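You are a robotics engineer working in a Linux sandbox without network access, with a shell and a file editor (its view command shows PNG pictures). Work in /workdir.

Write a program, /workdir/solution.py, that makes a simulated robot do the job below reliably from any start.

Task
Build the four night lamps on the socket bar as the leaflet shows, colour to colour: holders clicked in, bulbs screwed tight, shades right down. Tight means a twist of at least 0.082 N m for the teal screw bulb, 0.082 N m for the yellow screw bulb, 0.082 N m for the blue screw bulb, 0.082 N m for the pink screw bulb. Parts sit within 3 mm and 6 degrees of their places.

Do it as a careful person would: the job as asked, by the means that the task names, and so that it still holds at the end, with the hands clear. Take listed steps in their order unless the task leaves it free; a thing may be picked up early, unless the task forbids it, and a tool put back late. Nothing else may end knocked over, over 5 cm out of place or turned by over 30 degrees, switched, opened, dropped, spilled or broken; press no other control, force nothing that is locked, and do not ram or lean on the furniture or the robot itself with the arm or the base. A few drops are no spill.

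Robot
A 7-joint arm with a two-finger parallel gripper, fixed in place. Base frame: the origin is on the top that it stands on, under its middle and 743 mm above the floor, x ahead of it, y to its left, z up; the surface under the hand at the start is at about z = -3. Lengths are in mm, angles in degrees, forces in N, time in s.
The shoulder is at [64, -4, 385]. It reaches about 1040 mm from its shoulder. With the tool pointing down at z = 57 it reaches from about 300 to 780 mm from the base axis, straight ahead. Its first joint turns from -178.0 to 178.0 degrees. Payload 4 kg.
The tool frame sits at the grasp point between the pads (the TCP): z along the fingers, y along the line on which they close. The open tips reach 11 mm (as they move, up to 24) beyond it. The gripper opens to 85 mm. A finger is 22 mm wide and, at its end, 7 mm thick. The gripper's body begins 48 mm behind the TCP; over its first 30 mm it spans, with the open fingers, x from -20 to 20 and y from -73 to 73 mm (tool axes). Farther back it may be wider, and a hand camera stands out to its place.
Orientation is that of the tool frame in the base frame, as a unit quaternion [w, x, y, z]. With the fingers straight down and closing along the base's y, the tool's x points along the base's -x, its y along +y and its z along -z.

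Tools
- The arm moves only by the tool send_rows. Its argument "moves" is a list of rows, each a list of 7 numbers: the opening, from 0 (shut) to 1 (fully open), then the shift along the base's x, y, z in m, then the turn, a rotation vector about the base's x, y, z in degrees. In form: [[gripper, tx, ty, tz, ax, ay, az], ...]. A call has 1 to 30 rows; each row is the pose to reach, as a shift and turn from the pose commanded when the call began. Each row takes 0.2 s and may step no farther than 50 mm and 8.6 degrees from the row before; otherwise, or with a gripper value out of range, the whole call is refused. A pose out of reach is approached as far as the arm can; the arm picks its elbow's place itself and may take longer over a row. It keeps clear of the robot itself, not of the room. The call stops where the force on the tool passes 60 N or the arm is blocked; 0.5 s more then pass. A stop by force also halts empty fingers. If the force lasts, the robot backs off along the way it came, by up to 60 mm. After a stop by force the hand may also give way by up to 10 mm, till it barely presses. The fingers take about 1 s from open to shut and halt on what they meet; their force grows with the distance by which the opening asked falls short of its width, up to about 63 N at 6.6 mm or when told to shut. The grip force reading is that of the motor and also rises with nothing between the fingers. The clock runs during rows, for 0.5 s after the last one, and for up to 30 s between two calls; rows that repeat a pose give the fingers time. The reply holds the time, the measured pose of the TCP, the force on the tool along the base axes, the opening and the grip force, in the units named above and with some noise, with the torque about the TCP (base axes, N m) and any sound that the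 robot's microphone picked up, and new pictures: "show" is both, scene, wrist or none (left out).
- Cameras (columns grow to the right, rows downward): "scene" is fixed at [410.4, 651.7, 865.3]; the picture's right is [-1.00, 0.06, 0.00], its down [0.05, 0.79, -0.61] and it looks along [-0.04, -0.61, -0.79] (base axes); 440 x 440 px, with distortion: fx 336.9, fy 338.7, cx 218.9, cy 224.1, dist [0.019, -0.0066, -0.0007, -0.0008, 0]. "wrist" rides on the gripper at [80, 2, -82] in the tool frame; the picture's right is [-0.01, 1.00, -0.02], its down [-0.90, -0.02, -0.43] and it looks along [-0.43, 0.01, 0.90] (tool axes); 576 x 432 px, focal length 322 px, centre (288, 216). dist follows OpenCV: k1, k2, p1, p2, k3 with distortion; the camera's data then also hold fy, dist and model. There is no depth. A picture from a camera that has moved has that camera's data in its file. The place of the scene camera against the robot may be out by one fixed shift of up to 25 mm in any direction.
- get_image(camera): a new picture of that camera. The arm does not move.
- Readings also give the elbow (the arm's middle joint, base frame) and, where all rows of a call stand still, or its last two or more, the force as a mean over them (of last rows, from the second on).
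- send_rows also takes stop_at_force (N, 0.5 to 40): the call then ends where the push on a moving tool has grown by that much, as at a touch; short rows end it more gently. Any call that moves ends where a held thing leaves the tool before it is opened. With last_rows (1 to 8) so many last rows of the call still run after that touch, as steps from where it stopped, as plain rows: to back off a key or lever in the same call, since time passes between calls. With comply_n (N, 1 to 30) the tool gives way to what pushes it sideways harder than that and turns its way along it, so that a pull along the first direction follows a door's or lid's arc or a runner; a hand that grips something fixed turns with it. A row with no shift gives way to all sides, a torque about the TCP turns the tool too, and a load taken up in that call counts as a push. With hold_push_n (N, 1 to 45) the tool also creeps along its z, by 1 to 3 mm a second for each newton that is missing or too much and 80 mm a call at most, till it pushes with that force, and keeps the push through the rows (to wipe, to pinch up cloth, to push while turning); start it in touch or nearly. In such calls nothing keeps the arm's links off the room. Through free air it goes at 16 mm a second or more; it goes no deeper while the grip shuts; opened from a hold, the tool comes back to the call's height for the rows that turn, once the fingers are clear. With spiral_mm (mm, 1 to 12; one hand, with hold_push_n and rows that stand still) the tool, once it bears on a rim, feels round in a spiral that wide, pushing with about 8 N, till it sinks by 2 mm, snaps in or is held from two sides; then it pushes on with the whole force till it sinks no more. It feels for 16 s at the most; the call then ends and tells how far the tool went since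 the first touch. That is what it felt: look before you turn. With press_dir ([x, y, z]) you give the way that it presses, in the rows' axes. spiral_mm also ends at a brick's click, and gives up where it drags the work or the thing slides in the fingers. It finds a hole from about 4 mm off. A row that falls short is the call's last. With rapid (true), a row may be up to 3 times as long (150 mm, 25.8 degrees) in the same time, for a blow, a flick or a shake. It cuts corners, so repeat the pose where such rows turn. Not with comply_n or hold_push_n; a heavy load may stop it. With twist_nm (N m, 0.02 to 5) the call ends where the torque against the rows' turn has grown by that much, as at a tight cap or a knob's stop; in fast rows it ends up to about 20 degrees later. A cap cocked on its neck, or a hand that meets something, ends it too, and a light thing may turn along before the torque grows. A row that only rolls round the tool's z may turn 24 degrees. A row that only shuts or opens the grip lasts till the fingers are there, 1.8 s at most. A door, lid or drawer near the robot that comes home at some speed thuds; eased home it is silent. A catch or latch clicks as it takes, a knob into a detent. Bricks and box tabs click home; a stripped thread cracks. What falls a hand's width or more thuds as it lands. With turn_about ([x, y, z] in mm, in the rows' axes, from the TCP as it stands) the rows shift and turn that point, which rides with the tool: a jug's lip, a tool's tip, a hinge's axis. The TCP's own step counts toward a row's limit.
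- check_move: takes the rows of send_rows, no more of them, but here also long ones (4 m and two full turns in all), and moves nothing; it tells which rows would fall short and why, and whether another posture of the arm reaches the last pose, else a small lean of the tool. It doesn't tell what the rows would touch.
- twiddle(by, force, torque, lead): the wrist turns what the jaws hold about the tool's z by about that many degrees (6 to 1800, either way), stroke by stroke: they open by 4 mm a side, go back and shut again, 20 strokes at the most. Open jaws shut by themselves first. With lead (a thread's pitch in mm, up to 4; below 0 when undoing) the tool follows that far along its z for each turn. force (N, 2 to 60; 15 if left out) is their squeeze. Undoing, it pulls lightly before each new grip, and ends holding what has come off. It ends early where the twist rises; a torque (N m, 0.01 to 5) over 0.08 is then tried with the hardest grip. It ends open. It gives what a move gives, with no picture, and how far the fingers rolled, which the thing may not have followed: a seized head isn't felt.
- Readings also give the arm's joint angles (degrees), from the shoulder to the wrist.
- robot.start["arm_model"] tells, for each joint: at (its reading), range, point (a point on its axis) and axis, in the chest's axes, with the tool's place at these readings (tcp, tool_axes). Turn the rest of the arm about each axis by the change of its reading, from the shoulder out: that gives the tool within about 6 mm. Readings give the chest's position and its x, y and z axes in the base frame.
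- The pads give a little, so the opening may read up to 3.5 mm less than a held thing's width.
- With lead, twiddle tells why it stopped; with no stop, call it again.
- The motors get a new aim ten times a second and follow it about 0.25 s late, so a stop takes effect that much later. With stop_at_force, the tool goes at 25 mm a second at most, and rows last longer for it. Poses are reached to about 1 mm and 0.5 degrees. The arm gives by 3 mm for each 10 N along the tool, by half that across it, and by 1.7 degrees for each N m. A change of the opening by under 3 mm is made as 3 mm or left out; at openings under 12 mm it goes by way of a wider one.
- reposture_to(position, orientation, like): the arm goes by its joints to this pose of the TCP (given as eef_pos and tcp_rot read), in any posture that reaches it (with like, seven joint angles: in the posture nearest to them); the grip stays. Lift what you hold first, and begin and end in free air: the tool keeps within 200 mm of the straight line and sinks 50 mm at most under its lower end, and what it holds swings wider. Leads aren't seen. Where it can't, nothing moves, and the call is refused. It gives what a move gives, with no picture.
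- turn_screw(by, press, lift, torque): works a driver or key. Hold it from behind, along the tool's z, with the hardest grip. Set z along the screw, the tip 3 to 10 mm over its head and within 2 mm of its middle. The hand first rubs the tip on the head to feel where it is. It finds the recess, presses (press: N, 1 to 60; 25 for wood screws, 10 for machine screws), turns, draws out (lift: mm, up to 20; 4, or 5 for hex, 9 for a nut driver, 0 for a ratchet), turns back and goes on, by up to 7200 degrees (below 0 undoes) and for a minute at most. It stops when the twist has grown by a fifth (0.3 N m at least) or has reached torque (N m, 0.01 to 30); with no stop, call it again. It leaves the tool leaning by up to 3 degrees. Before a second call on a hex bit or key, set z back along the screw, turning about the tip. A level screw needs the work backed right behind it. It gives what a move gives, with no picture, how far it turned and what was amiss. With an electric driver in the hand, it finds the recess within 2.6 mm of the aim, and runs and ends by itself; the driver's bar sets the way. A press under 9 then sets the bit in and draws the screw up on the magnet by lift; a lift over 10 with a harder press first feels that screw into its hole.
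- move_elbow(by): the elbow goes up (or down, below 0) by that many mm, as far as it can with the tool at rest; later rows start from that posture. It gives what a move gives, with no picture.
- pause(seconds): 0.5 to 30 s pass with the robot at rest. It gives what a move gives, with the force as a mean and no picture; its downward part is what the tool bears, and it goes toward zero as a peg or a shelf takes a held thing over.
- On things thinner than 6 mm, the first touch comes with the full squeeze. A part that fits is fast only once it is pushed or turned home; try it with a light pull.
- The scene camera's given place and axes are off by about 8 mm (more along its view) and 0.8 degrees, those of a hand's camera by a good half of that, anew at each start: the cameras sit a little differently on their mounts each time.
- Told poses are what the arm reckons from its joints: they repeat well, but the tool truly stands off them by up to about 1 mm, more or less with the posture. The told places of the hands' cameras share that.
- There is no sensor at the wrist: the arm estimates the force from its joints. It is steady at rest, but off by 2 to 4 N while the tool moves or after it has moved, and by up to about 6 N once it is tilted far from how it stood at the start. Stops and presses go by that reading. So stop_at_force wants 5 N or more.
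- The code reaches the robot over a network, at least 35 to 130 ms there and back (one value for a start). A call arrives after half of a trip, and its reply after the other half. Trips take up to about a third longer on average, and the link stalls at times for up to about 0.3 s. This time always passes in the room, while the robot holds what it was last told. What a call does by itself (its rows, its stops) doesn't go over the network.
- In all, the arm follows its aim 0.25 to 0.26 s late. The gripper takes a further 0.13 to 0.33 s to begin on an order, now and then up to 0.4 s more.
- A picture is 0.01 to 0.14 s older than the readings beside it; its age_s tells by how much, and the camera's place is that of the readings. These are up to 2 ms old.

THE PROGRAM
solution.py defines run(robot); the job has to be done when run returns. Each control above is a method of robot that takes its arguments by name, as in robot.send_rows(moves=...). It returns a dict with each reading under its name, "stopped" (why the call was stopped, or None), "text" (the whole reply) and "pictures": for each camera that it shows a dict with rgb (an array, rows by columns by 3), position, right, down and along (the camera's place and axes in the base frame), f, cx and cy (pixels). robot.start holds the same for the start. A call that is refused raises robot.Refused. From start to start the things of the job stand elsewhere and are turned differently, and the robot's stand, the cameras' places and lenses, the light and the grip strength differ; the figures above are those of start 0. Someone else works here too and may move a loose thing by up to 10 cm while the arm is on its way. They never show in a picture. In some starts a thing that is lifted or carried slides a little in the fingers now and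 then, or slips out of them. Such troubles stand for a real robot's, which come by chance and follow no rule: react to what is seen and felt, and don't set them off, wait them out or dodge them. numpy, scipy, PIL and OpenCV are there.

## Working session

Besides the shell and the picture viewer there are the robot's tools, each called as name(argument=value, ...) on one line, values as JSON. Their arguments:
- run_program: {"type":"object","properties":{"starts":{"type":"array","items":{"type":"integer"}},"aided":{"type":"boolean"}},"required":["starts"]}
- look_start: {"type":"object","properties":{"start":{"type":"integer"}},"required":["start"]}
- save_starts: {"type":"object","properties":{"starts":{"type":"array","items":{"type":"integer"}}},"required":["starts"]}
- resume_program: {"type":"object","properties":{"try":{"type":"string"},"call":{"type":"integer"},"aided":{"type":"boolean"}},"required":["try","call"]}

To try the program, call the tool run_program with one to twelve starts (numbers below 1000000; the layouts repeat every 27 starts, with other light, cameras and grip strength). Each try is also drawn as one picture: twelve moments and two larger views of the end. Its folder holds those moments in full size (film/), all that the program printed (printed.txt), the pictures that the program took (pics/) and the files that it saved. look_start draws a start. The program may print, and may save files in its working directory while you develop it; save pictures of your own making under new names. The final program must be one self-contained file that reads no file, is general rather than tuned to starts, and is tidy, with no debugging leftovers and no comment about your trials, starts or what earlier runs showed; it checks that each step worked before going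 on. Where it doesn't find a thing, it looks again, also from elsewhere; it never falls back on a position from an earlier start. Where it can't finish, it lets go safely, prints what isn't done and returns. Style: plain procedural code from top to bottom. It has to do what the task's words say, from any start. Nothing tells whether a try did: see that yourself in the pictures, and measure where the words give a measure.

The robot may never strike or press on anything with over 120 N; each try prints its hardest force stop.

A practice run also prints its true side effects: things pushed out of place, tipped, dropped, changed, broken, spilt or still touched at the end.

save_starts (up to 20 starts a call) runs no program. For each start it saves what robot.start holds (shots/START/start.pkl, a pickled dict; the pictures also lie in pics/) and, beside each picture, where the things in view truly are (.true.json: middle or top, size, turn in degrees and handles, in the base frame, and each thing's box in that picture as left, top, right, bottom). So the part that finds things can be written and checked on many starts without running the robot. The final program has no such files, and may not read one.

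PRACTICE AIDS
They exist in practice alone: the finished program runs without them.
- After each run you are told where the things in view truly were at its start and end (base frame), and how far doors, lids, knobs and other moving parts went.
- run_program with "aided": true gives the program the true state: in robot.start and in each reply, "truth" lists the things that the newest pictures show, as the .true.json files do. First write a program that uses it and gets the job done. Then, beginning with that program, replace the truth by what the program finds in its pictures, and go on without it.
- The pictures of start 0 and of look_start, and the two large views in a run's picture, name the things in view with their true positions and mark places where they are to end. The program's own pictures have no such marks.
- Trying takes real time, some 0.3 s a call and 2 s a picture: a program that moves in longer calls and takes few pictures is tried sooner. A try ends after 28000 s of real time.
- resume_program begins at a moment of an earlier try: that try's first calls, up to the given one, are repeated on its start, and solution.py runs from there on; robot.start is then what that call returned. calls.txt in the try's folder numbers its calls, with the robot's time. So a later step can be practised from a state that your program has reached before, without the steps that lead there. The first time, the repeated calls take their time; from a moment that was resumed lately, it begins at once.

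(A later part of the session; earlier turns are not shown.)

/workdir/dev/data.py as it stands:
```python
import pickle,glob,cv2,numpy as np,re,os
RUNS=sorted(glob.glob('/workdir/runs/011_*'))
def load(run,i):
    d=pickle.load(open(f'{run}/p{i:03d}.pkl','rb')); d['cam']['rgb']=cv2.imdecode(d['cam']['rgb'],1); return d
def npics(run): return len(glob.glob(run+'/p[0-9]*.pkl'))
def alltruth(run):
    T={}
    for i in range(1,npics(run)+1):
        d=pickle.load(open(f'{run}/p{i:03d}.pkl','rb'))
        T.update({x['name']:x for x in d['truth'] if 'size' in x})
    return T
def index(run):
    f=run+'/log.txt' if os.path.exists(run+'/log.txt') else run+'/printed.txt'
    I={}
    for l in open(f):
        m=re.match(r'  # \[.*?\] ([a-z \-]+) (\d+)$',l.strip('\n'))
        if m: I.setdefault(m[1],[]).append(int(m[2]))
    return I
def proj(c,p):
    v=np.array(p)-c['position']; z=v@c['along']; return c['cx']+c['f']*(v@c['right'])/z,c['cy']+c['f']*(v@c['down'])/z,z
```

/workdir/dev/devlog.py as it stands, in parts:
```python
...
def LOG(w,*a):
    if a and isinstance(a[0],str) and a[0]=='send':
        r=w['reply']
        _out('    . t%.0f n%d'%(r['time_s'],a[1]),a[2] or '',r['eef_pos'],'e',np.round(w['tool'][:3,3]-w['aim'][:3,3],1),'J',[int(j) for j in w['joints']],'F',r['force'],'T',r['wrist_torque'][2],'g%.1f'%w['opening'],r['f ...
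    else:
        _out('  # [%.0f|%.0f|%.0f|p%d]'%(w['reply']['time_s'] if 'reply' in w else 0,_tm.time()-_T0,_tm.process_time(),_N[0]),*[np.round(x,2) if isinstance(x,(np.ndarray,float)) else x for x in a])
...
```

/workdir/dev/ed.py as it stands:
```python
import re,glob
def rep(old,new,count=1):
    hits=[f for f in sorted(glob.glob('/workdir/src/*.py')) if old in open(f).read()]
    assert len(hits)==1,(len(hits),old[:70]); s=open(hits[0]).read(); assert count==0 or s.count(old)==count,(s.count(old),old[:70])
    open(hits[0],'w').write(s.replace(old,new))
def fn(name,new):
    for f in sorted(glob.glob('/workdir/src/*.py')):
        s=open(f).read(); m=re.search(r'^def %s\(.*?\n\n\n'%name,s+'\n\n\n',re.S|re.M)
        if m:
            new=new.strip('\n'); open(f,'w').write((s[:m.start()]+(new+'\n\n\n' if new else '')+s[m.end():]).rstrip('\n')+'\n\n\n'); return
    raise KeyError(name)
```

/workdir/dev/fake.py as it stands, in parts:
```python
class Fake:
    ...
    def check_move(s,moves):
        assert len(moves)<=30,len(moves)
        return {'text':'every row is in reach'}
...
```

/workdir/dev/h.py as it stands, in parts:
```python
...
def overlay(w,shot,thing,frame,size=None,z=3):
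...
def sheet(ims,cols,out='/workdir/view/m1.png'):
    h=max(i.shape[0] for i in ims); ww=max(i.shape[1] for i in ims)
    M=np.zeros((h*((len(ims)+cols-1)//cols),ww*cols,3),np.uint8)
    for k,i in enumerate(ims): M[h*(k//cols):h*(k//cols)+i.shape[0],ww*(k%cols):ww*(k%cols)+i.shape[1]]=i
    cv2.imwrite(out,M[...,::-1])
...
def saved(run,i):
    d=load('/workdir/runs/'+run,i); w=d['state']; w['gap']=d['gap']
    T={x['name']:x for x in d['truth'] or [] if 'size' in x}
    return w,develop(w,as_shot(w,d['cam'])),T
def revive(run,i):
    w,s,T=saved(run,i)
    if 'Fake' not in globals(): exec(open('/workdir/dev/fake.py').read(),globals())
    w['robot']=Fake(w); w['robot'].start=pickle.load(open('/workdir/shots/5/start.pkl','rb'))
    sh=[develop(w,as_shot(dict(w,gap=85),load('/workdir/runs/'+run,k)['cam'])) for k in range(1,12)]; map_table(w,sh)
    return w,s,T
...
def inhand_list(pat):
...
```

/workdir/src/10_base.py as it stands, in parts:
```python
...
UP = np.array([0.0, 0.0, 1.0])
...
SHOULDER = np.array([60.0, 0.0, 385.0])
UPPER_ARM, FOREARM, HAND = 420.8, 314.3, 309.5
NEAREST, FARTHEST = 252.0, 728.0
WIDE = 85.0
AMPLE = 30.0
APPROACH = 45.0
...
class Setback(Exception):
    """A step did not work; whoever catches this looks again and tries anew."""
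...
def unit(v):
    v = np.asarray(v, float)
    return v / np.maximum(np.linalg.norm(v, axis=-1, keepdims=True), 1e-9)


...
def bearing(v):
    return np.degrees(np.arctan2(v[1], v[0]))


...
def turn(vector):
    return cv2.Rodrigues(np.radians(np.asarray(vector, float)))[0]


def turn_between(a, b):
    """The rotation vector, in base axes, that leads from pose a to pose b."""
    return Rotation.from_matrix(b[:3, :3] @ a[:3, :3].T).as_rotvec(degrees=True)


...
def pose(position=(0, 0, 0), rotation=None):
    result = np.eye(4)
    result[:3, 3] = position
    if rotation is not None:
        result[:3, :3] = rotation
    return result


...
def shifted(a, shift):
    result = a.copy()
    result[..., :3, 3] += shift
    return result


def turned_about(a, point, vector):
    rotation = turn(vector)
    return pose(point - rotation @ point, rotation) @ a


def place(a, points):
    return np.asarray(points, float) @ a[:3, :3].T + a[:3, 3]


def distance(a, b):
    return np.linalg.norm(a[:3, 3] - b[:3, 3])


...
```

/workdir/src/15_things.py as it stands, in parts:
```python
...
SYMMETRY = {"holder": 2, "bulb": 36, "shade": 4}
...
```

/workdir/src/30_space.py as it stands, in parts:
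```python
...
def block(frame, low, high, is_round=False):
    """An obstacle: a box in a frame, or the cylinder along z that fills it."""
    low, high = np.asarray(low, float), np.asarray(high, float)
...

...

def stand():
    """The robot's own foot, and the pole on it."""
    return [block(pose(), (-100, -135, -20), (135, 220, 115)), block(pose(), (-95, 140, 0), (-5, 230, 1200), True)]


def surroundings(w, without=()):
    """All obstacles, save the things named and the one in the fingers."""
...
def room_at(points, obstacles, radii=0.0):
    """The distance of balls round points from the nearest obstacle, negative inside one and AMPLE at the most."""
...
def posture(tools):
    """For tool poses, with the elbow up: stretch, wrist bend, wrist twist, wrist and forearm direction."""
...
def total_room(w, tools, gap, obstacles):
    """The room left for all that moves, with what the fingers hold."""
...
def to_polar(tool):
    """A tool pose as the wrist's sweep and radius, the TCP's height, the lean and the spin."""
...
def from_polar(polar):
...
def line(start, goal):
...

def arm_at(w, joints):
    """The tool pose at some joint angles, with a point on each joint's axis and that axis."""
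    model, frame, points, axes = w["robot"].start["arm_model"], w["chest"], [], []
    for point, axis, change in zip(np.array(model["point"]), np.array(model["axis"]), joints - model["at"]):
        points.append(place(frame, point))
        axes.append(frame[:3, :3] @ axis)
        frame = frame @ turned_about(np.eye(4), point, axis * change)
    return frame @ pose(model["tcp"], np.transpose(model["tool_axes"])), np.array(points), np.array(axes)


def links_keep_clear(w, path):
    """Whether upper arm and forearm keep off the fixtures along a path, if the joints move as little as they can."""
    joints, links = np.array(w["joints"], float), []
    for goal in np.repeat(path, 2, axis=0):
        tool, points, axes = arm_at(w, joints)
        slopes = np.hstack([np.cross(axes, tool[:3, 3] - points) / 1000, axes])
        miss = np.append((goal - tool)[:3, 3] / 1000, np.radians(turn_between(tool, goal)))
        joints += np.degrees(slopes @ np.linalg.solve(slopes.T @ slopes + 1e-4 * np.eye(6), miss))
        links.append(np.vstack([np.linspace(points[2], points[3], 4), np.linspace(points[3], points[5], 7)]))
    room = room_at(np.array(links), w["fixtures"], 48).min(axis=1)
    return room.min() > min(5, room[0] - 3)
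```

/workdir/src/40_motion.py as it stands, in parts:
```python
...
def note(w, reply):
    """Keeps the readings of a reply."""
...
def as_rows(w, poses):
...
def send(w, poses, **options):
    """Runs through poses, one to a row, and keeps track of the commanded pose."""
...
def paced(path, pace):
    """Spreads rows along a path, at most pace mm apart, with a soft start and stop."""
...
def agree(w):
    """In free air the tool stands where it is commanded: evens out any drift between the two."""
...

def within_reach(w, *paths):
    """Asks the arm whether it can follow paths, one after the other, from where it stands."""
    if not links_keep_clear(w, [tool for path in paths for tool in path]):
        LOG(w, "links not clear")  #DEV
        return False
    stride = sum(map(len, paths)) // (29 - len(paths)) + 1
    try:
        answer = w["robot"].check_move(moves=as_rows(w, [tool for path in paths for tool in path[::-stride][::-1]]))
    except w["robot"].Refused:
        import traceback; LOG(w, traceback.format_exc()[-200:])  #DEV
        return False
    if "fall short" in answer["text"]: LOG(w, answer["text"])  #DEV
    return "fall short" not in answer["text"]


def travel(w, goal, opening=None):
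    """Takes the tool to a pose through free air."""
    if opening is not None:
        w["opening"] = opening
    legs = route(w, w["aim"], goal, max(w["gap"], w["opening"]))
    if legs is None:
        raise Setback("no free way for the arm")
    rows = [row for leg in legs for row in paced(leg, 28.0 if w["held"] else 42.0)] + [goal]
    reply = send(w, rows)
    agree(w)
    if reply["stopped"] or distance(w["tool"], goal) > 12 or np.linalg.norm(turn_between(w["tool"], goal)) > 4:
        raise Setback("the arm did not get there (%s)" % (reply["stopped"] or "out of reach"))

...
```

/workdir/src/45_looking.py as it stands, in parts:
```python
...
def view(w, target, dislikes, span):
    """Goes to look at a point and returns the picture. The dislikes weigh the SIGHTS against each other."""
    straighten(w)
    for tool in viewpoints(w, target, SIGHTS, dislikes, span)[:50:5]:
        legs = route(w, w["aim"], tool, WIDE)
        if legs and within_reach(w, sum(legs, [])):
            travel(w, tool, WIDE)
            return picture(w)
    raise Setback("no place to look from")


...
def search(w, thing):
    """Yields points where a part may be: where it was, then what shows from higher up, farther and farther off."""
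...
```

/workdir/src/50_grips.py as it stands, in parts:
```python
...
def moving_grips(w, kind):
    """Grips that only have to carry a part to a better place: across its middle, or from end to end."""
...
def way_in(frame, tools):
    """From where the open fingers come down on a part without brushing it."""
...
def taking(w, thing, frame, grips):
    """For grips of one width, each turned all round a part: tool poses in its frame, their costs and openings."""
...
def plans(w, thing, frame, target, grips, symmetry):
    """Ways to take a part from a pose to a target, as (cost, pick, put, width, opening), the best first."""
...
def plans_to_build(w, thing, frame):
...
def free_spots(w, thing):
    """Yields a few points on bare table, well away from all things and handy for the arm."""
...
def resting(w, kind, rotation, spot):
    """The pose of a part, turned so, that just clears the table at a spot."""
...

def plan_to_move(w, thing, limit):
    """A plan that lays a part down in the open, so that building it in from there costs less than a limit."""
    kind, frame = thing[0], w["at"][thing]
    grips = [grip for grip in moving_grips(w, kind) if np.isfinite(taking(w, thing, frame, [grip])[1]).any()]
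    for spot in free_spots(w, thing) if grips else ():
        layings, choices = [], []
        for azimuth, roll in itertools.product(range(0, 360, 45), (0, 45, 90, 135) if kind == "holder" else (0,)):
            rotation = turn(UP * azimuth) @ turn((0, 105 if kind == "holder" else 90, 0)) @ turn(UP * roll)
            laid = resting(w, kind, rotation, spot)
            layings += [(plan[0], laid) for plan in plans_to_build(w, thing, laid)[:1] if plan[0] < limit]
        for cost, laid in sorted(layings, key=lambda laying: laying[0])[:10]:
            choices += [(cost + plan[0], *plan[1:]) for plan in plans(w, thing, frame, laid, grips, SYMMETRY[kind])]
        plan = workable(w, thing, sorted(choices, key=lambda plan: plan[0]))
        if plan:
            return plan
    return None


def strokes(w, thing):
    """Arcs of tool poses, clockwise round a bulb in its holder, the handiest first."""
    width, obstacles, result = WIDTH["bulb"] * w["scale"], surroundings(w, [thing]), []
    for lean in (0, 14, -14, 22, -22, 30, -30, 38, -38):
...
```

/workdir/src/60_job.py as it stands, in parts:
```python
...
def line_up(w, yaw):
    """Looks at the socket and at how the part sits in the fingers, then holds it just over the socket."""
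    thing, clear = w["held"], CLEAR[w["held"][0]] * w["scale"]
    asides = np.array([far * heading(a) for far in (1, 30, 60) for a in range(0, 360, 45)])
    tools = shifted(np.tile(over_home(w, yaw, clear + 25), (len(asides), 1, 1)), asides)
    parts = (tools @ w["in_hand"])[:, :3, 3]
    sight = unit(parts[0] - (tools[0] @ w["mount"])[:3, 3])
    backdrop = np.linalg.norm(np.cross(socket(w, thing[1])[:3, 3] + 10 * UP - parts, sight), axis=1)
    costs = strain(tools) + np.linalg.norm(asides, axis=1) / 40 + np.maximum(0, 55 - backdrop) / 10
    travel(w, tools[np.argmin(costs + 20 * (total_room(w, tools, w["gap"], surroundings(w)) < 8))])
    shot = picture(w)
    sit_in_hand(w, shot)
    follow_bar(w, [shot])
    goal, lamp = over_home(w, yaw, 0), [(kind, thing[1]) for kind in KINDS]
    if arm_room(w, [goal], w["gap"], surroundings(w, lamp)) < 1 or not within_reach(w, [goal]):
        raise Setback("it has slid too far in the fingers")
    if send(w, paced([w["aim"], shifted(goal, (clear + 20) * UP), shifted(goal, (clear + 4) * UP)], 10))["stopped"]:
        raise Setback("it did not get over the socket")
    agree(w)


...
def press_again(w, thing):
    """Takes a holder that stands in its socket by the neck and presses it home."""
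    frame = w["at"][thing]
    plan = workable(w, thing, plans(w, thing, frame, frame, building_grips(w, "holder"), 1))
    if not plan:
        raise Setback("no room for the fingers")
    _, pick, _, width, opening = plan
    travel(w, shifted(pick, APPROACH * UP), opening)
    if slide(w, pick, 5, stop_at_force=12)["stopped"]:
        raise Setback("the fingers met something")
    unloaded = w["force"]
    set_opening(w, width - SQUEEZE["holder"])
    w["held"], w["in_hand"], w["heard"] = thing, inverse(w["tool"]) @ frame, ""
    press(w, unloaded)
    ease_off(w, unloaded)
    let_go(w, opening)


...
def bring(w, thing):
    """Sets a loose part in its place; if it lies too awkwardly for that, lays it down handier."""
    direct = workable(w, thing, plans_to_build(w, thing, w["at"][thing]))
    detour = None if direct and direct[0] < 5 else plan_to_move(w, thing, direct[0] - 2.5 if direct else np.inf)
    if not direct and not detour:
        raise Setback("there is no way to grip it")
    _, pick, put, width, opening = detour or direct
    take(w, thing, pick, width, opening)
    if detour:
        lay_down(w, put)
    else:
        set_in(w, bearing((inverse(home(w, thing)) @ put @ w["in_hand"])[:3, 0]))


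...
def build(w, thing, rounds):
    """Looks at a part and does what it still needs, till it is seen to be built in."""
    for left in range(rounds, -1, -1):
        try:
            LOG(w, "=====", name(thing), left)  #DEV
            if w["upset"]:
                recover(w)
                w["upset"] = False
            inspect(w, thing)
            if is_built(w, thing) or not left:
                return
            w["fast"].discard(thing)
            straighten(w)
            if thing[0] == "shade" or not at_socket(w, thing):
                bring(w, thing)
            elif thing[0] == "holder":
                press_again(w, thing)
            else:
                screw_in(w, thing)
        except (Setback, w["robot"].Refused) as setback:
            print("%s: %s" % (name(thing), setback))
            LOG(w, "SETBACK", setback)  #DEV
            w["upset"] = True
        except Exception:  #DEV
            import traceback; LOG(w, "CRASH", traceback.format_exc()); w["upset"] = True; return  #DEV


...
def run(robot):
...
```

```bash
cd /workdir && python3 - <<'E'
exec(open('dev/ed.py').read())
rep('''NEAREST, FARTHEST = 252.0, 728.0
''','''NEAREST, FARTHEST = 252.0, 728.0
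JOINT_LIMITS = np.array([160, 100, 85, 147, 160, 115, 165])
''')
fn('raised','''
def raised(tool, height, radius=None, lean=1.0):
    """The pose lifted to a height, brought to a radius as far as the arm allows it, with a share of its lean."""
    polar = to_polar(tool)
    if height <= polar[2] and radius is None and lean == 1:
        return tool
    polar[2:5] = max(polar[2], height), *(lean * polar[3:5])
    rise = polar[2] - HAND * from_polar(polar)[2, 2] - SHOULDER[2]
    polar[1] = np.clip(radius or polar[1], np.sqrt(max((NEAREST + 1) ** 2 - rise ** 2, 0)),
                       np.sqrt((FARTHEST - 1) ** 2 - rise ** 2))
    return from_polar(polar)


def lowest_way(w, start, goal, gap, radius, lean):
    """The lowest free way between two poses, as legs: up, in, across, out and down."""
    obstacles = surroundings(w)
    margins = np.minimum(total_room(w, [start, goal], gap, obstacles) - 2.5, 8)
    for height in np.arange(min(start[2, 3], goal[2, 3]), 480, 20):
        corners = [raised(start, height), raised(start, height, radius, lean),
                   raised(goal, height, radius, lean), raised(goal, height)]
        margin = 16 if height < 400 else 8
        if total_room(w, corners, gap, obstacles).min() > margin:
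            up, down, across = line(start, corners[0]), line(corners[-1], goal), list(map(arc, corners, corners[1:]))
            if any(total_room(w, leg, gap, obstacles).min() < least for leg, least in zip((up, down), margins)):
                break
            if total_room(w, sum(across, []), gap, obstacles).min() > margin:
                return [up, *across, down]
    return None
''')
fn('route','')
fn('links_keep_clear','''
def follow(w, joints, path):
    """The joint angles after a path, if they move as little as they can; None if a joint or link runs out of room."""
    track, links = [np.array(joints, float)], []
    for goal in [*path, path[-1]]:
        tool, points, axes = arm_at(w, track[-1])
        slopes = np.hstack([np.cross(axes, tool[:3, 3] - points) / 1000, axes])
        miss = np.append((goal - tool)[:3, 3] / 1000, np.radians(turn_between(tool, goal)))
        track.append(track[-1] + np.degrees(slopes @ np.linalg.solve(slopes.T @ slopes + 1e-4 * np.eye(6), miss)))
        links.append(np.vstack([np.linspace(points[2], points[3], 4), np.linspace(points[3], points[5], 7)]))
    room = room_at(np.array(links), w["fixtures"], 48).min(axis=1)
    in_range = np.all(np.abs(track) < np.maximum(JOINT_LIMITS, np.abs(joints) + 2))
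    return track[-1] if in_range and room.min() > min(5, room[0] - 3) else None


def route(w, start, joints, goal, gap, onward=()):
    """A free way to a pose that also lets the arm go onward from it: its legs and the last joint angles, or None."""
    best, least = None, np.inf
    for detour, (radius, lean) in enumerate(((None, 1), (470, 1), (380, 1), (470, 0), (320, 1), (340, 0))):
        if least < 2.5 + detour / 2:
            break
        legs = lowest_way(w, start, goal, gap, radius, lean)
        after = follow(w, joints, [*sum(legs, []), *onward]) if legs else None
        if after is not None:
            climb = legs[0][-1][2, 3] - max(start[2, 3], goal[2, 3])
            cost = detour / 2 + climb / 80 + (after[2] / 35) ** 2 + (after[4] / 90) ** 2
            if cost < least:
                best, least = (legs, after), cost
    return best
''')
fn('within_reach','''
def within_reach(w, *paths):
    """Asks the arm whether it can follow paths, one after the other, from where it stands."""
    stride = sum(map(len, paths)) // (29 - len(paths)) + 1
    try:
        answer = w["robot"].check_move(moves=as_rows(w, [tool for path in paths for tool in path[::-stride][::-1]]))
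    except w["robot"].Refused:
        import traceback; LOG(w, traceback.format_exc()[-200:])  #DEV
        return False
    if "fall short" in answer["text"]: LOG(w, answer["text"])  #DEV
    return "fall short" not in answer["text"]


def way_to(w, goal, gap, onward=()):
    """The legs of a way from where the arm stands that it can follow, or None."""
    found = route(w, w["aim"], w["joints"], goal, gap, onward)
    return found[0] if found and within_reach(w, sum(found[0], []), list(onward)) else None


def drive(w, legs):
    """Follows a way through free air."""
    goal = legs[-1][-1]
    reply = send(w, [row for leg in legs for row in paced(leg, 28.0 if w["held"] else 42.0)] + [goal])
    agree(w)
    if reply["stopped"] or distance(w["tool"], goal) > 12 or np.linalg.norm(turn_between(w["tool"], goal)) > 4:
        raise Setback("the arm did not get there (%s)" % (reply["stopped"] or "out of reach").split(";")[0])
''')
fn('travel','''
def travel(w, goal, opening=None, onward=()):
    """Takes the tool to a pose, in a posture from which it can go onward."""
    w["opening"] = opening or w["opening"]
    gap = max(w["gap"], w["opening"])
    legs = way_to(w, goal, gap, onward)
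    if not legs:
        unwind(w)
        legs = way_to(w, goal, gap, onward)
    if not legs:
        raise Setback("no free way for the arm")
    drive(w, legs)
''')
fn('straighten','''
def at_rest(w, sweep):
    """An easy pose high over the table, and the joint angles that go with it."""
    sweep = float(np.clip(sweep, -60, 50))
    return from_polar((sweep, 320, w["table"] + 350, 0, -20, 0)), [sweep, 6, 0, 114, 0, 40, 0]


def unwind(w):
    """Lifts the tool clear of everything and gives the arm its easiest posture."""
    high = raised(w["aim"], w["table"] + 350, 320)
    legs = lowest_way(w, w["aim"], high, w["gap"], None, 1)
    if not legs:
        raise Setback("no free way up for the arm")
    if send(w, [row for leg in legs for row in paced(leg, 30)] + [high])["stopped"]:
        raise Setback("the arm was stopped on its way up")
    goal, joints = at_rest(w, to_polar(high)[0])
    w["aim"] = w["tool"]
    note(w, w["robot"].reposture_to(position=goal[:3, 3].tolist(), like=joints,
                                    orientation=np.roll(Rotation.from_matrix(goal[:3, :3]).as_quat(), 1).tolist()))
    LOG(w, "reposture", w["joints"])  #DEV
    w["aim"] = w["tool"]


def straighten(w):
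    """The elbow drifts aside as the tool moves about: brings it up again, and unwinds a twisted arm."""
    if abs(w["joints"][2]) > 30:
        note(w, w["robot"].move_elbow(by=300))
        LOG(w, "elbow", w["joints"], distance(w["aim"], w["tool"]))  #DEV
    if abs(w["joints"][2]) > 50 or abs(w["joints"][4]) > 110:
        unwind(w)
''')
rep('''        legs = route(w, w["aim"], tool, WIDE)
        if legs and within_reach(w, sum(legs, [])):
            travel(w, tool, WIDE)
''','''        legs = way_to(w, tool, WIDE)
        if legs:
            w["opening"] = WIDE
            drive(w, legs)
''')
fn('workable','''
def workable(w, frame, choices, start=None):
    """The first of some plans that the arm can follow all the way, from where it stands or from a start, or None."""
    bad_picks, bad_puts = [], []
    for plan in choices:
        _, pick, put, width, opening = plan
        if len(bad_picks) + len(bad_puts) > (4 if start else 12):
            break
        if any(np.linalg.norm((tool - bad)[:3, :3]) < 0.3 for tool, bads in ((pick, bad_picks), (put, bad_puts)) for bad in bads):
            continue
        there = route(w, *(start or (w["aim"], w["joints"])), shifted(pick, way_in(frame, pick)), opening, [pick])
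        if not there or not (start or within_reach(w, sum(there[0], []), [pick])):
            bad_picks.append(pick)
            continue
        back = route(w, shifted(pick, APPROACH * UP), there[1], shifted(put, 70 * UP), width, [put])
        if back and (start or within_reach(w, sum(there[0], []), [pick], sum(back[0], []), [put])):
            LOG(w, "plan", plan[0], "of", len(choices), "bad", len(bad_picks), len(bad_puts), "pick", to_polar(pick).round(), "put", to_polar(put).round(), width, opening, there[1].round(), back[1].round())  #DEV
            return plan
        bad_puts.append(put)
    LOG(w, "no plan of", len(choices), "bad", len(bad_picks), len(bad_puts))  #DEV
    return None
''')
E
grep -n "===== yellow holder\|plan \|links not\|short" runs/014_start57/log.txt | head -40 | cut -c1-200 | uniq -f2 -c
```

```text
      1 48:  # [53|76|12|p16] ===== yellow holder 5
      1 70:  # [81|149|29|p20] plan 6.4 of 2056 pick [ 11. 512.  25. -13.   4. -12.] put [ 49. 477.  26.   0.   5.  85.] 39.37 57.37
      1 82:  # [121|173|29|p21] ===== yellow holder 4
      1 102:  # [133|187|31|p25] links not clear
      1 103:  # [133|188|31|p25] plan 7.25 of 8 pick [  75.  527.   21.  -34.   22. -122.] put [ 12. 635.  64. -10.  63.   9.] 29.22 47.22
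      1 104:  # [133|209|44|p25] plan 5.14 of 4033 pick [ 50. 396.  24.  -0.  -9. -94.] put [ 52. 475.  26.  -3.   4. -53.] 39.37 57.37
      1 116:  # [164|225|44|p26] ===== yellow holder 3
      1 136:  # [178|239|45|p30] links not clear
      1 137:  # [178|266|62|p30] plan 4.18 of 6610 pick [ 45. 421.  25.   7.  -6. -42.] put [ 42. 398.  26.  11.  -9. -38.] 39.37 57.37
      1 149:  # [210|282|62|p31] ===== yellow holder 2
      1 169:  # [225|297|63|p35] links not clear
      1 170:  # [225|323|78|p35] plan 4.23 of 6369 pick [ 49. 460.  25.   1.   0. -46.] put [ 42. 398.  26.  11.  -9. -38.] 39.37 57.37
      1 182:  # [258|340|78|p36] ===== yellow holder 1
      1 202:  # [271|353|80|p40] links not clear
      1 203:  # [271|377|94|p40] plan 4.22 of 6492 pick [ 49. 451.  25.   1.  -1. -45.] put [ 42. 398.  26.  11.  -9. -38.] 39.37 57.37
      1 215:  # [304|393|95|p41] ===== yellow holder 0
      1 253:  # [326|417|98|p48] plan 0.0 of 1542 pick [ 23. 516.  62.   0.  -0.  -4.] put [ 14. 421.  67.   0.  -0.   6.] 29.22 47.22
      1 300:  # [364|462|100|p55] plan 0.01 of 1090 pick [ 30. 492.  62.   0.  -0. -21.] put [-10. 288.  67.   0.  -0.  20.] 29.22 47.22
      1 347:  # [410|516|102|p62] plan 0.08 of 812 pick [ 16. 605.  64.   3.  11. -16.] put [-23. 310.  69.  -4.  10.  24.] 29.22 47.22
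      1 377:  # [442|560|102|p66] ===== yellow holder 5
      1 394:  # [460|577|104|p70] links not clear
      1 395:  # [460|605|121|p70] plan 4.23 of 6501 pick [ 49. 460.  25.   1.   1. -45.] put [ 42. 398.  26.  11.  -9. -38.] 39.37 57.37
      1 407:  # [495|621|121|p71] ===== yellow holder 4
      1 425:  # [510|635|122|p75] links not clear
      1 426:  # [510|662|139|p75] plan 4.19 of 6495 pick [ 46. 424.  25.   6.  -5. -42.] put [ 42. 398.  26.  11.  -9. -38.] 39.37 57.37
      1 438:  # [544|679|139|p76] ===== yellow holder 3
      1 455:  # [557|692|140|p80] links not clear
      1 456:  # [557|718|156|p80] plan 4.23 of 6354 pick [ 49. 461.  25.   1.   0. -45.] put [ 42. 398.  26.  11.  -9. -38.] 39.37 57.37
      1 468:  # [590|734|156|p81] ===== yellow holder 2
      1 485:  # [604|746|157|p85] links not clear
      1 486:  # [604|774|174|p85] plan 4.18 of 6676 pick [ 45. 423.  25.   7.  -6. -42.] put [ 42. 398.  26.  11.  -9. -38.] 39.37 57.37
      1 498:  # [638|790|175|p86] ===== yellow holder 1
      1 515:  # [652|804|176|p90] links not clear
      1 516:  # [652|833|193|p90] plan 4.23 of 6426 pick [ 49. 460.  25.   1.   0. -44.] put [ 42. 398.  26.  11.  -9. -38.] 39.37 57.37
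      1 528:  # [686|850|193|p91] ===== yellow holder 0
      1 635:  # [863|1012|201|p137] links not clear
      1 921:  # [1436|1564|221|p267] links not clear
      1 1405:  # [2401|2429|258|p491] plan 0.0 of 11920 pick [ 17. 651.  54.   0.  -0. -17.] put [-10. 289.  97.   0.  -0.  10.] 26.38 44.38
      1 1492:  # [2528|2567|261|p500] plan 0.11 of 13505 pick [ 29. 619.  55.   7.   8. -40.] put [-25. 313.  97.  -3.  11.  16.] 26.38 44.38
      1 1945:  # [3407|3321|291|p674] plan 0.16 of 12321 pick [ 30. 683.  54. -17.  13. -36.] put [ 14. 422.  97.   0.  -0. -24.] 26.38 44.38
```

```bash
cd /workdir && python3 - <<'E'
exec(open('dev/ed.py').read())
fn('plan_to_move','''
def plan_to_move(w, thing, limit):
    """A plan that lays a part down in the open, so that building it in from there costs less than a limit."""
    kind, frame = thing[0], w["at"][thing]
    grips = [grip for grip in moving_grips(w, kind) if np.isfinite(taking(w, thing, frame, [grip])[1]).any()]
    for spot in free_spots(w, thing) if grips else ():
        layings, choices, start = [], [], at_rest(w, bearing(spot - SHOULDER))
        for azimuth, roll in itertools.product(range(0, 360, 45), (0, 45, 90, 135) if kind == "holder" else (0,)):
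            rotation = turn(UP * azimuth) @ turn((0, 105 if kind == "holder" else 90, 0)) @ turn(UP * roll)
            laid = resting(w, kind, rotation, spot)
            sequels = [plan for plan in plans_to_build(w, thing, laid) if plan[0] < limit]
            if len(sequels) > 2:
                layings.append((sequels[0][0] + 20 / len(sequels), laid, sequels))
        layings.sort(key=lambda laying: laying[0])
        for cost, laid, _ in itertools.islice((laying for laying in layings if workable(w, *laying[1:], start)), 5):
            choices += [(cost + plan[0], *plan[1:]) for plan in plans(w, thing, frame, laid, grips, SYMMETRY[kind])]
        plan = workable(w, frame, sorted(choices, key=lambda plan: plan[0]))
        if plan:
            return plan
    return None
''')
rep('plan = workable(w, thing, plans(w, thing, frame, frame,','plan = workable(w, frame, plans(w, thing, frame, frame,')
rep('direct = workable(w, thing, plans_to_build','direct = workable(w, w["at"][thing], plans_to_build')
E
cat > /tmp/a.py <<'E'
exec(open('/workdir/dev/h.py').read())
VERB=True
w,s,T=revive('014_start57',41); t=('holder',1); w['aim'],w['joints']=at_rest(w,40)
t0=time.process_time(); P=plans_to_build(w,t,w['at'][t]); print(len(P),[(round(p[0],1),to_polar(p[1]).round().tolist(),to_polar(p[2]).round().tolist()) for p in P[:3]])
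p=workable(w,w['at'][t],P); print(time.process_time()-t0)
import cProfile,pstats
cProfile.run('plan_to_move(w,t,np.inf)','/tmp/prof'); pstats.Stats('/tmp/prof').sort_stats('cumtime').print_stats(14)
E
python3 /tmp/a.py | cut -c1-230 | grep -v "^$"
```

```text
8 [(np.float64(4.1), [90.0, 325.0, 19.0, -59.0, -5.0, -87.0], [-1.0, 581.0, 68.0, 7.0, 46.0, -8.0]), (np.float64(4.5), [90.0, 325.0, 17.0, -59.0, -5.0, -87.0], [-1.0, 578.0, 68.0, 7.0, 46.0, -8.0]), (np.float64(5.0), [87.0, 373.0,
   # no plan of 8 bad 3 0
0.44319520999999995
   # plan 3.96 of 40 bad 0 0 pick [ 10. 315.  20.  59.  -6.  79.] put [ 37. 434.  68. -37.  28.  53.] 29.22 47.22 [-32.  99. -50. 119.  -3.  -5. 115.] [ 57.  65.  30. 108.  14.  42.  41.]
   # plan 3.66 of 21 bad 0 0 pick [ 10. 295.  18.  58. -11.  80.] put [ 23. 538.  68. -21.  41.  28.] 29.22 47.22 [-31.  99. -48. 122.  16. -12. 101.] [30. 66. 13. 85. 10. 71. 23.]
   # plan 8.07 of 40 bad 4 0 pick [ 80. 376.  25. -41.  -2. 100.] put [  47.  433.   64.  -51.   39. -127.] 29.22 47.22 [ 91.  64.  15. 117.  89.  28.   7.] [  82.   88.   52.  103.  -11.   49. -119.]
   # plan 7.26 of 21 bad 3 0 pick [ 80. 351.  23. -40.  -7. 100.] put [-52. 255.  64.  63.  13. 102.] 29.22 47.22 [ 93.  65.  18. 121. 109.  26. -16.] [-93.  98. -46. 131.  40.   0.  88.]
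   # plan 7.32 of 40 bad 3 0 pick [ 74. 544.  25. -33.  24.  61.] put [  47.  433.   64.  -51.   39. -127.] 29.22 47.22 [73. 69. -2. 82. 40. 63. 32.] [  83.   89.   53.  103.  -13.   49. -116.]
   # plan 7.81 of 1552 bad 0 0 pick [ 60. 582.  30. -14.  24. -64.] put [ 31. 358.  31.  26. -13. -23.] 39.37 57.37 [ 67.  67.  15.  75.  -0.  62. -62.] [  7.  64. -33. 121.  -9. -10.  -4.]
Tue Jan  5 00:30:05 2027    /tmp/prof
         9053673 function calls (9053517 primitive calls) in 15.681 seconds
   Ordered by: cumulative time
   List reduced from 251 to 14 due to restriction <14>
   ncalls  tottime  percall  cumtime  percall filename:lineno(function)
        1    0.000    0.000   15.681   15.681 {built-in method builtins.exec}
        1    0.001    0.001   15.681   15.681 <string>:1(<module>)
        1    0.006    0.006   15.680   15.680 /workdir/src/50_grips.py:133(plan_to_move)
     1250    0.151    0.000   12.793    0.010 /workdir/src/50_grips.py:41(hardship)
      401    0.044    0.000   11.342    0.028 /workdir/src/50_grips.py:59(taking)
    16541    6.250    0.000   10.536    0.001 /workdir/src/30_space.py:64(room_at)
    10976    0.377    0.000    9.081    0.001 /workdir/src/30_space.py:85(room_for)
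     5488    0.060    0.000    8.864    0.002 /workdir/src/30_space.py:120(arm_room)
       37    0.024    0.001    6.296    0.170 /workdir/src/50_grips.py:70(plans)
  1358205    3.061    0.000    3.061    0.000 {method 'reduce' of 'numpy.ufunc' objects}
        6    0.000    0.000    2.360    0.393 /workdir/src/50_grips.py:89(workable)
       22    0.002    0.000    2.348    0.107 /workdir/src/30_space.py:218(route)
        6    0.000    0.000    2.309    0.385 /workdir/src/50_grips.py:146(<genexpr>)
       32    0.001    0.000    2.157    0.067 /workdir/src/50_grips.py:85(plans_to_build)
```

```bash
cd /workdir && grep -h "fall short" runs/01[234]_*/log.txt | cut -c1-260 | awk 'NR%8==1' | head -8; grep -h "fall short" runs/01[234]_*/log.txt | wc -l; cat > /tmp/a.py <<'E'
exec(open('/workdir/dev/h.py').read())
w,s,T=revive('014_start57',41)
def swivel(j): return np.degrees(np.arcsin(np.abs(np.prod(np.sin(np.radians(j[1:3]))))))
def up(j,stop):
    j=np.array(j,float)
    for _ in range(100):
        if swivel(j)<stop: break
        tool,points,axes=arm_at(w,j); slopes=np.hstack([np.cross(axes,tool[:3,3]-points)/1000,axes])
        idle=4*np.linalg.svd(slopes)[0][:,-1]; j=min(j+idle,j-idle,key=swivel)
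    return j
R=[]
for f in glob.glob('/workdir/runs/014_*/log.txt'):
    if '46' in f: continue
    L=open(f).read().split('\n'); J=None
    for l in L:
        m=re.search(r' t(\d+) n.* J \[(.*?)\]',l)
        if m: J=np.array(m[2].split(','),float); J+=.5*np.sign(J); t0=int(m[1])
        m=re.search(r'\[(\d+)\|.*elbow \[(.*?)\] (\S+)',l)
        if m and J is not None:
            A=np.array(m[2].split(','),float); R.append((swivel(J),swivel(A),np.abs(up(J,swivel(A)+.7)-A).max(),np.abs(up(J,12)-A).max(),float(m[3]),int(m[1])-t0)); 
            if R[-1][2]>40: print(J,A,up(J,12))
            J=None
R=np.array(R); R=R[R[:,0]>25]; print(len(R)); print(np.percentile(R,[0,10,50,90,99,100],axis=0))
E
python3 /tmp/a.py | tail -16
```

```text
  # [256|293|21|p50] would fall short: row 13, 14, 15, 16, 17, 18, 19, 20, 21 (row 13: joint 6, 7 at its end (1 is at the shoulder); short by 38.0 mm and 3.0 degrees; another posture of the arm reaches the last pose)
  # [412|647|22|p56] would fall short: row 23, 24, 25 (row 23: joint 6, 7 at its end (1 is at the shoulder); short by 7.0 mm and 1.0 degrees; another posture of the arm reaches the last pose)
16
241
[[25.04  0.08  0.36  0.48  0.03  1.  ]
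 [25.97  3.97  0.6   1.12  0.19  2.  ]
 [31.   10.71  1.03  4.92  0.37  3.  ]
 [42.88 15.38  2.18 19.85  0.63  4.  ]
 [54.66 31.95  5.5  34.28  0.84  6.  ]
 [61.   47.71  7.06 49.62  1.55  8.  ]]
```

```bash
cd /workdir && grep -h "fall short" runs/*/log.txt | sed 's/.*(row [0-9]*: //; s/; short by.*//; s/(1 is.*//' | sort | uniq -c; grep -h "stopped" runs/01*/log.txt | sed 's/.*stopped in row [0-9]*: //' | cut -c1-30 | sort | uniq -c; python3 - <<'E'
import glob,re,numpy as np
J=[];E=[]
for f in glob.glob('/workdir/runs/014_*/log.txt'):
    if '46' in f: continue
    for l in open(f):
        m=re.search(r'e \[(.*?)\] J \[(.*?)\]',l)
        if m: J.append(np.array(m[2].split(','),float))
J=np.array(J); print(np.percentile(J,[0,1,50,99,100],axis=0))
E
```

```text
      9 joint 4 at its end 
      9 joint 6, 7 at its end 
      9 joint 7 at its end 
      2 the arm would meet the robot's body
      7 it sank and bears again, or is
     29 the force on the tool changed 
      4 the held thing left the tool; 
[[-169.    -12.    -88.     21.   -164.   -117.   -175.  ]
 [-122.      6.    -58.     39.    -69.    -61.   -106.  ]
 [  18.     43.     -2.    119.      3.     27.     -4.  ]
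 [  85.     82.     51.    140.     71.     84.97   92.  ]
 [ 106.     97.    118.    144.    175.    105.    163.  ]]
```

```bash
cd /workdir && python3 - <<'E'
exec(open('dev/ed.py').read())
rep('JOINT_LIMITS = np.array([160, 100, 85, 147, 160, 115, 165])\n','JOINT_LIMITS = np.array([160, 105, 100, 147, 160, 113, 162])\nASKEW = 28.0\n')
fn('stand','''
def stand():
    """The robot's own foot, its column, and the pole beside it."""
    return [block(pose(), (-100, -135, -20), (135, 220, 115)), block(pose(), (5, -55, 0), (115, 55, 440), True),
            block(pose(), (-95, 140, 0), (-5, 230, 1200), True)]
''')
fn('arm_at','''
def arm_at(w, joints):
    """At some joint angles: the tool's pose, a point on each joint's axis, and how each joint moves the tool."""
    model, frame, points, axes = w["robot"].start["arm_model"], w["chest"], [], []
    for point, axis, change in zip(np.array(model["point"]), np.array(model["axis"]), joints - model["at"]):
        points.append(place(frame, point))
        axes.append(frame[:3, :3] @ axis)
        frame = frame @ turned_about(np.eye(4), point, axis * change)
    tool = frame @ pose(model["tcp"], np.transpose(model["tool_axes"]))
    return tool, np.array(points), np.hstack([np.cross(axes, tool[:3, 3] - points) / 1000, axes])


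def swivel(joints):
    """How far the elbow leans to the side."""
    return np.degrees(np.arcsin(abs(np.prod(np.sin(np.radians(joints[1:3]))))))


def joint_track(w, joints, path):
    """Yields joint angles and joint places along a path: they move as little as they can, and an elbow askew is raised."""
    joints = np.array(joints, float)
    for goal in path:
        for _ in range(60 * int(swivel(joints) > ASKEW)):
            idle = 4 * np.linalg.svd(arm_at(w, joints)[2])[0][:, -1]
            joints = min(joints + idle, joints - idle, key=swivel)
            if swivel(joints) < 12:
                break
        for _ in range(6):
            tool, points, slopes = arm_at(w, joints)
            miss = np.append((goal - tool)[:3, 3] / 1000, np.radians(turn_between(tool, goal)))
            step = np.degrees(slopes @ np.linalg.solve(slopes.T @ slopes + 1e-4 * np.eye(6), miss))
            joints = joints + step * min(1, 5 / (np.abs(step[:6]).max() + 1e-9))
            if np.abs(step[:6]).max() < 5:
                break
        yield joints, points
''')
fn('follow','''
def follow(w, joints, path, slack=0):
    """The joint angles along a path, or None if a joint or a link runs out of room."""
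    track, points = map(np.array, zip(*joint_track(w, joints, path)))
    links = np.vstack([np.linspace(points[:, 2], points[:, 3], 4), np.linspace(points[:, 3], points[:, 5], 7)])
    room = room_at(links, w["fixtures"], 48).min(axis=0)
    in_range = np.all(np.abs(track) < np.maximum(JOINT_LIMITS, np.abs(joints) + 2) + slack)
    return track if in_range and room.min() > min(8, room[0] - 3) - slack else None
''')
fn('route','''
def route(w, start, joints, goal, gap, onward=()):
    """A free way to a pose that also lets the arm go onward from it: its legs and the last joint angles, or None."""
    best, least = None, np.inf
    for detour, (radius, lean) in enumerate(((None, 1), (470, 1), (380, 1), (470, 0), (320, 1), (340, 0))):
        if least < 1.5 + detour / 2:
            break
        legs = lowest_way(w, start, goal, gap, radius, lean)
        track = follow(w, joints, [*sum(legs, []), *onward]) if legs else None
        if track is not None:
            climb = legs[0][-1][2, 3] - max(start[2, 3], goal[2, 3])
            cost = detour / 2 + max(climb, 0) / 80 + (track[-1, 4] / 90) ** 2
            if cost < least:
                best, least = (legs, track[-1]), cost
    return best
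''')
fn('within_reach','')
fn('way_to','''
def way_to(w, goal, gap, onward=()):
    """The legs of a way from where the arm stands, or None."""
    found = route(w, w["aim"], w["joints"], goal, gap, onward)
    return found and found[0]


def raise_elbow(w):
    note(w, w["robot"].move_elbow(by=300))
    LOG(w, "elbow", w["joints"], distance(w["aim"], w["tool"]))  #DEV
''')
fn('drive','''
def drive(w, legs):
    """Follows a way through free air, with a halt wherever the elbow has drifted aside."""
    goal = legs[-1][-1]
    rows = [row for leg in legs for row in paced(leg, 28.0 if w["held"] else 42.0)] + [goal]
    while rows:
        track = follow(w, w["joints"], rows, 8)
        if track is None:
            raise Setback("the arm has twisted itself")
        count = 1 + np.argmax([swivel(joints) > ASKEW for joints in track[:-1]] + [True])
        reply = send(w, rows[:count])
        LOG(w, "foreseen", track[count - 1].round()) if np.abs(track[count - 1] - w["joints"]).max() > 8 else 0  #DEV
        if reply["stopped"] or distance(w["tool"], w["aim"]) > 12 or np.linalg.norm(turn_between(w["tool"], w["aim"])) > 4:
            w["aim"] = w["tool"]
            raise Setback("the arm did not get there (%s)" % (reply["stopped"] or "out of reach").split(";")[0])
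        if max(swivel(track[count - 1]), swivel(w["joints"])) > ASKEW:
            raise_elbow(w)
        rows = rows[count:]
    agree(w)
''')
fn('straighten','''
def straighten(w):
    """Brings the arm into a good posture for what comes next."""
    if swivel(w["joints"]) > 20:
        raise_elbow(w)
    if abs(w["joints"][2]) > 70 or abs(w["joints"][4]) > 110:
        unwind(w)
''')
rep('''        if not there or not (start or within_reach(w, sum(there[0], []), [pick])):''','''        if not there:''')
rep('''        if back and (start or within_reach(w, sum(there[0], []), [pick], sum(back[0], []), [put])):''','''        if back:''')
E
cat > /tmp/a.py <<'E'
exec(open('/workdir/dev/h.py').read())
VERB=True
w,s,T=revive('014_start57',41); t=('holder',1); w['aim'],w['joints']=at_rest(w,40)
t0=time.process_time(); P=plans_to_build(w,t,w['at'][t])
p=workable(w,w['at'][t],P); print(time.process_time()-t0)
plan_to_move(w,t,np.inf); print(time.process_time()-t0)
E
python3 /tmp/a.py | cut -c1-230 | grep -v "^$"
```

```text
   # no plan of 8 bad 3 0
0.566160058
   # no plan of 40 bad 0 5
   # plan 7.68 of 21 bad 1 3 pick [  22.  313.   23.   38.  -15. -112.] put [-52. 255.  64.  63.  13. 102.] 29.22 47.22 [  13.   66.  -11.  127.   51.  -38. -155.] [-36.  80.  17. 132.  85. -82.  32.]
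   # plan 8.07 of 40 bad 4 0 pick [ 80. 376.  25. -41.  -2. 100.] put [  47.  433.   64.  -51.   39. -127.] 29.22 47.22 [ 91.  64.  15. 117.  89.  28.   7.] [  62.   74.   21.  103.   32.   55. -159.]
   # plan 9.43 of 21 bad 3 1 pick [ 80. 351.  23. -40.  -7. 100.] put [  25.  591.   64.  -27.   58. -155.] 29.22 47.22 [ 92.  65.  17. 121. 109.  27. -16.] [  37.   81.   24.   67.    4.   92. -151.]
   # plan 4.72 of 40 bad 0 0 pick [  80.  575.   20.  -46.   38. -124.] put [-28. 441.  68.  36.  29. -52.] 29.22 47.22 [  89.   82.   17.   69.   26.   74. -141.] [-41.  64. -20. 105. -24.  46. -30.]
   # plan 5.84 of 20 bad 1 1 pick [ 22. 313.  23.  38. -15.  68.] put [ 61. 245.  64. -63.  12.  80.] 29.22 47.22 [ 21.  65.  -1. 128.  56. -46.  17.] [ 83.  83.  24. 134. -83. -33. 139.]
   # plan 6.52 of 2213 bad 0 0 pick [ 44. 415.  29.   9.  -7. -37.] put [ 63. 398.  29. -18.  -8.  22.] 39.37 57.37 [ 38.  54.  -8. 112. -22.   8. -15.] [ 77.  56.  21. 116.  15.   3.   3.]
17.389528375
```

```bash
cd /workdir && cat > /tmp/a.py <<'E'
exec(open('/workdir/dev/h.py').read())
L=[x for x in inhand_list('01[24]_*') if x[2][0]=='shade']; O=[]
for run,k,t,e,tl in L:
    d=pickle.load(open('/workdir/runs/%s/p%03d.pkl'%(run,k),'rb')); w=d['state']; O.append((abs(unit(w['in_hand'][:3,3]-w['mount'][:3,3])@w['in_hand'][:3,2]),run,k,t))
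ims=[]
for _,run,k,t in sorted(O)[:1]+sorted(O)[-1:]:
    w,s,T=saved(run,k); ims.append(overlay(w,s,t,s['tool']@w['in_hand'],330,1.6))
for run,k,t in (('014_start45',95,('shade',1)),('014_start39',85,('shade',0))):
    w,s,T=saved(run,k); ims.append(overlay(w,s,t,w['at'][t],132,4))
for k in (132,133):
    w,s,T=saved('014_start39',k); w2=saved('014_start39',136)[0]; t=('shade',2); ims.append(overlay(w,s,t,w2['at'][t],176,3))
sheet(ims,3)
E
python3 /tmp/a.py
```

```text
(no output)
```

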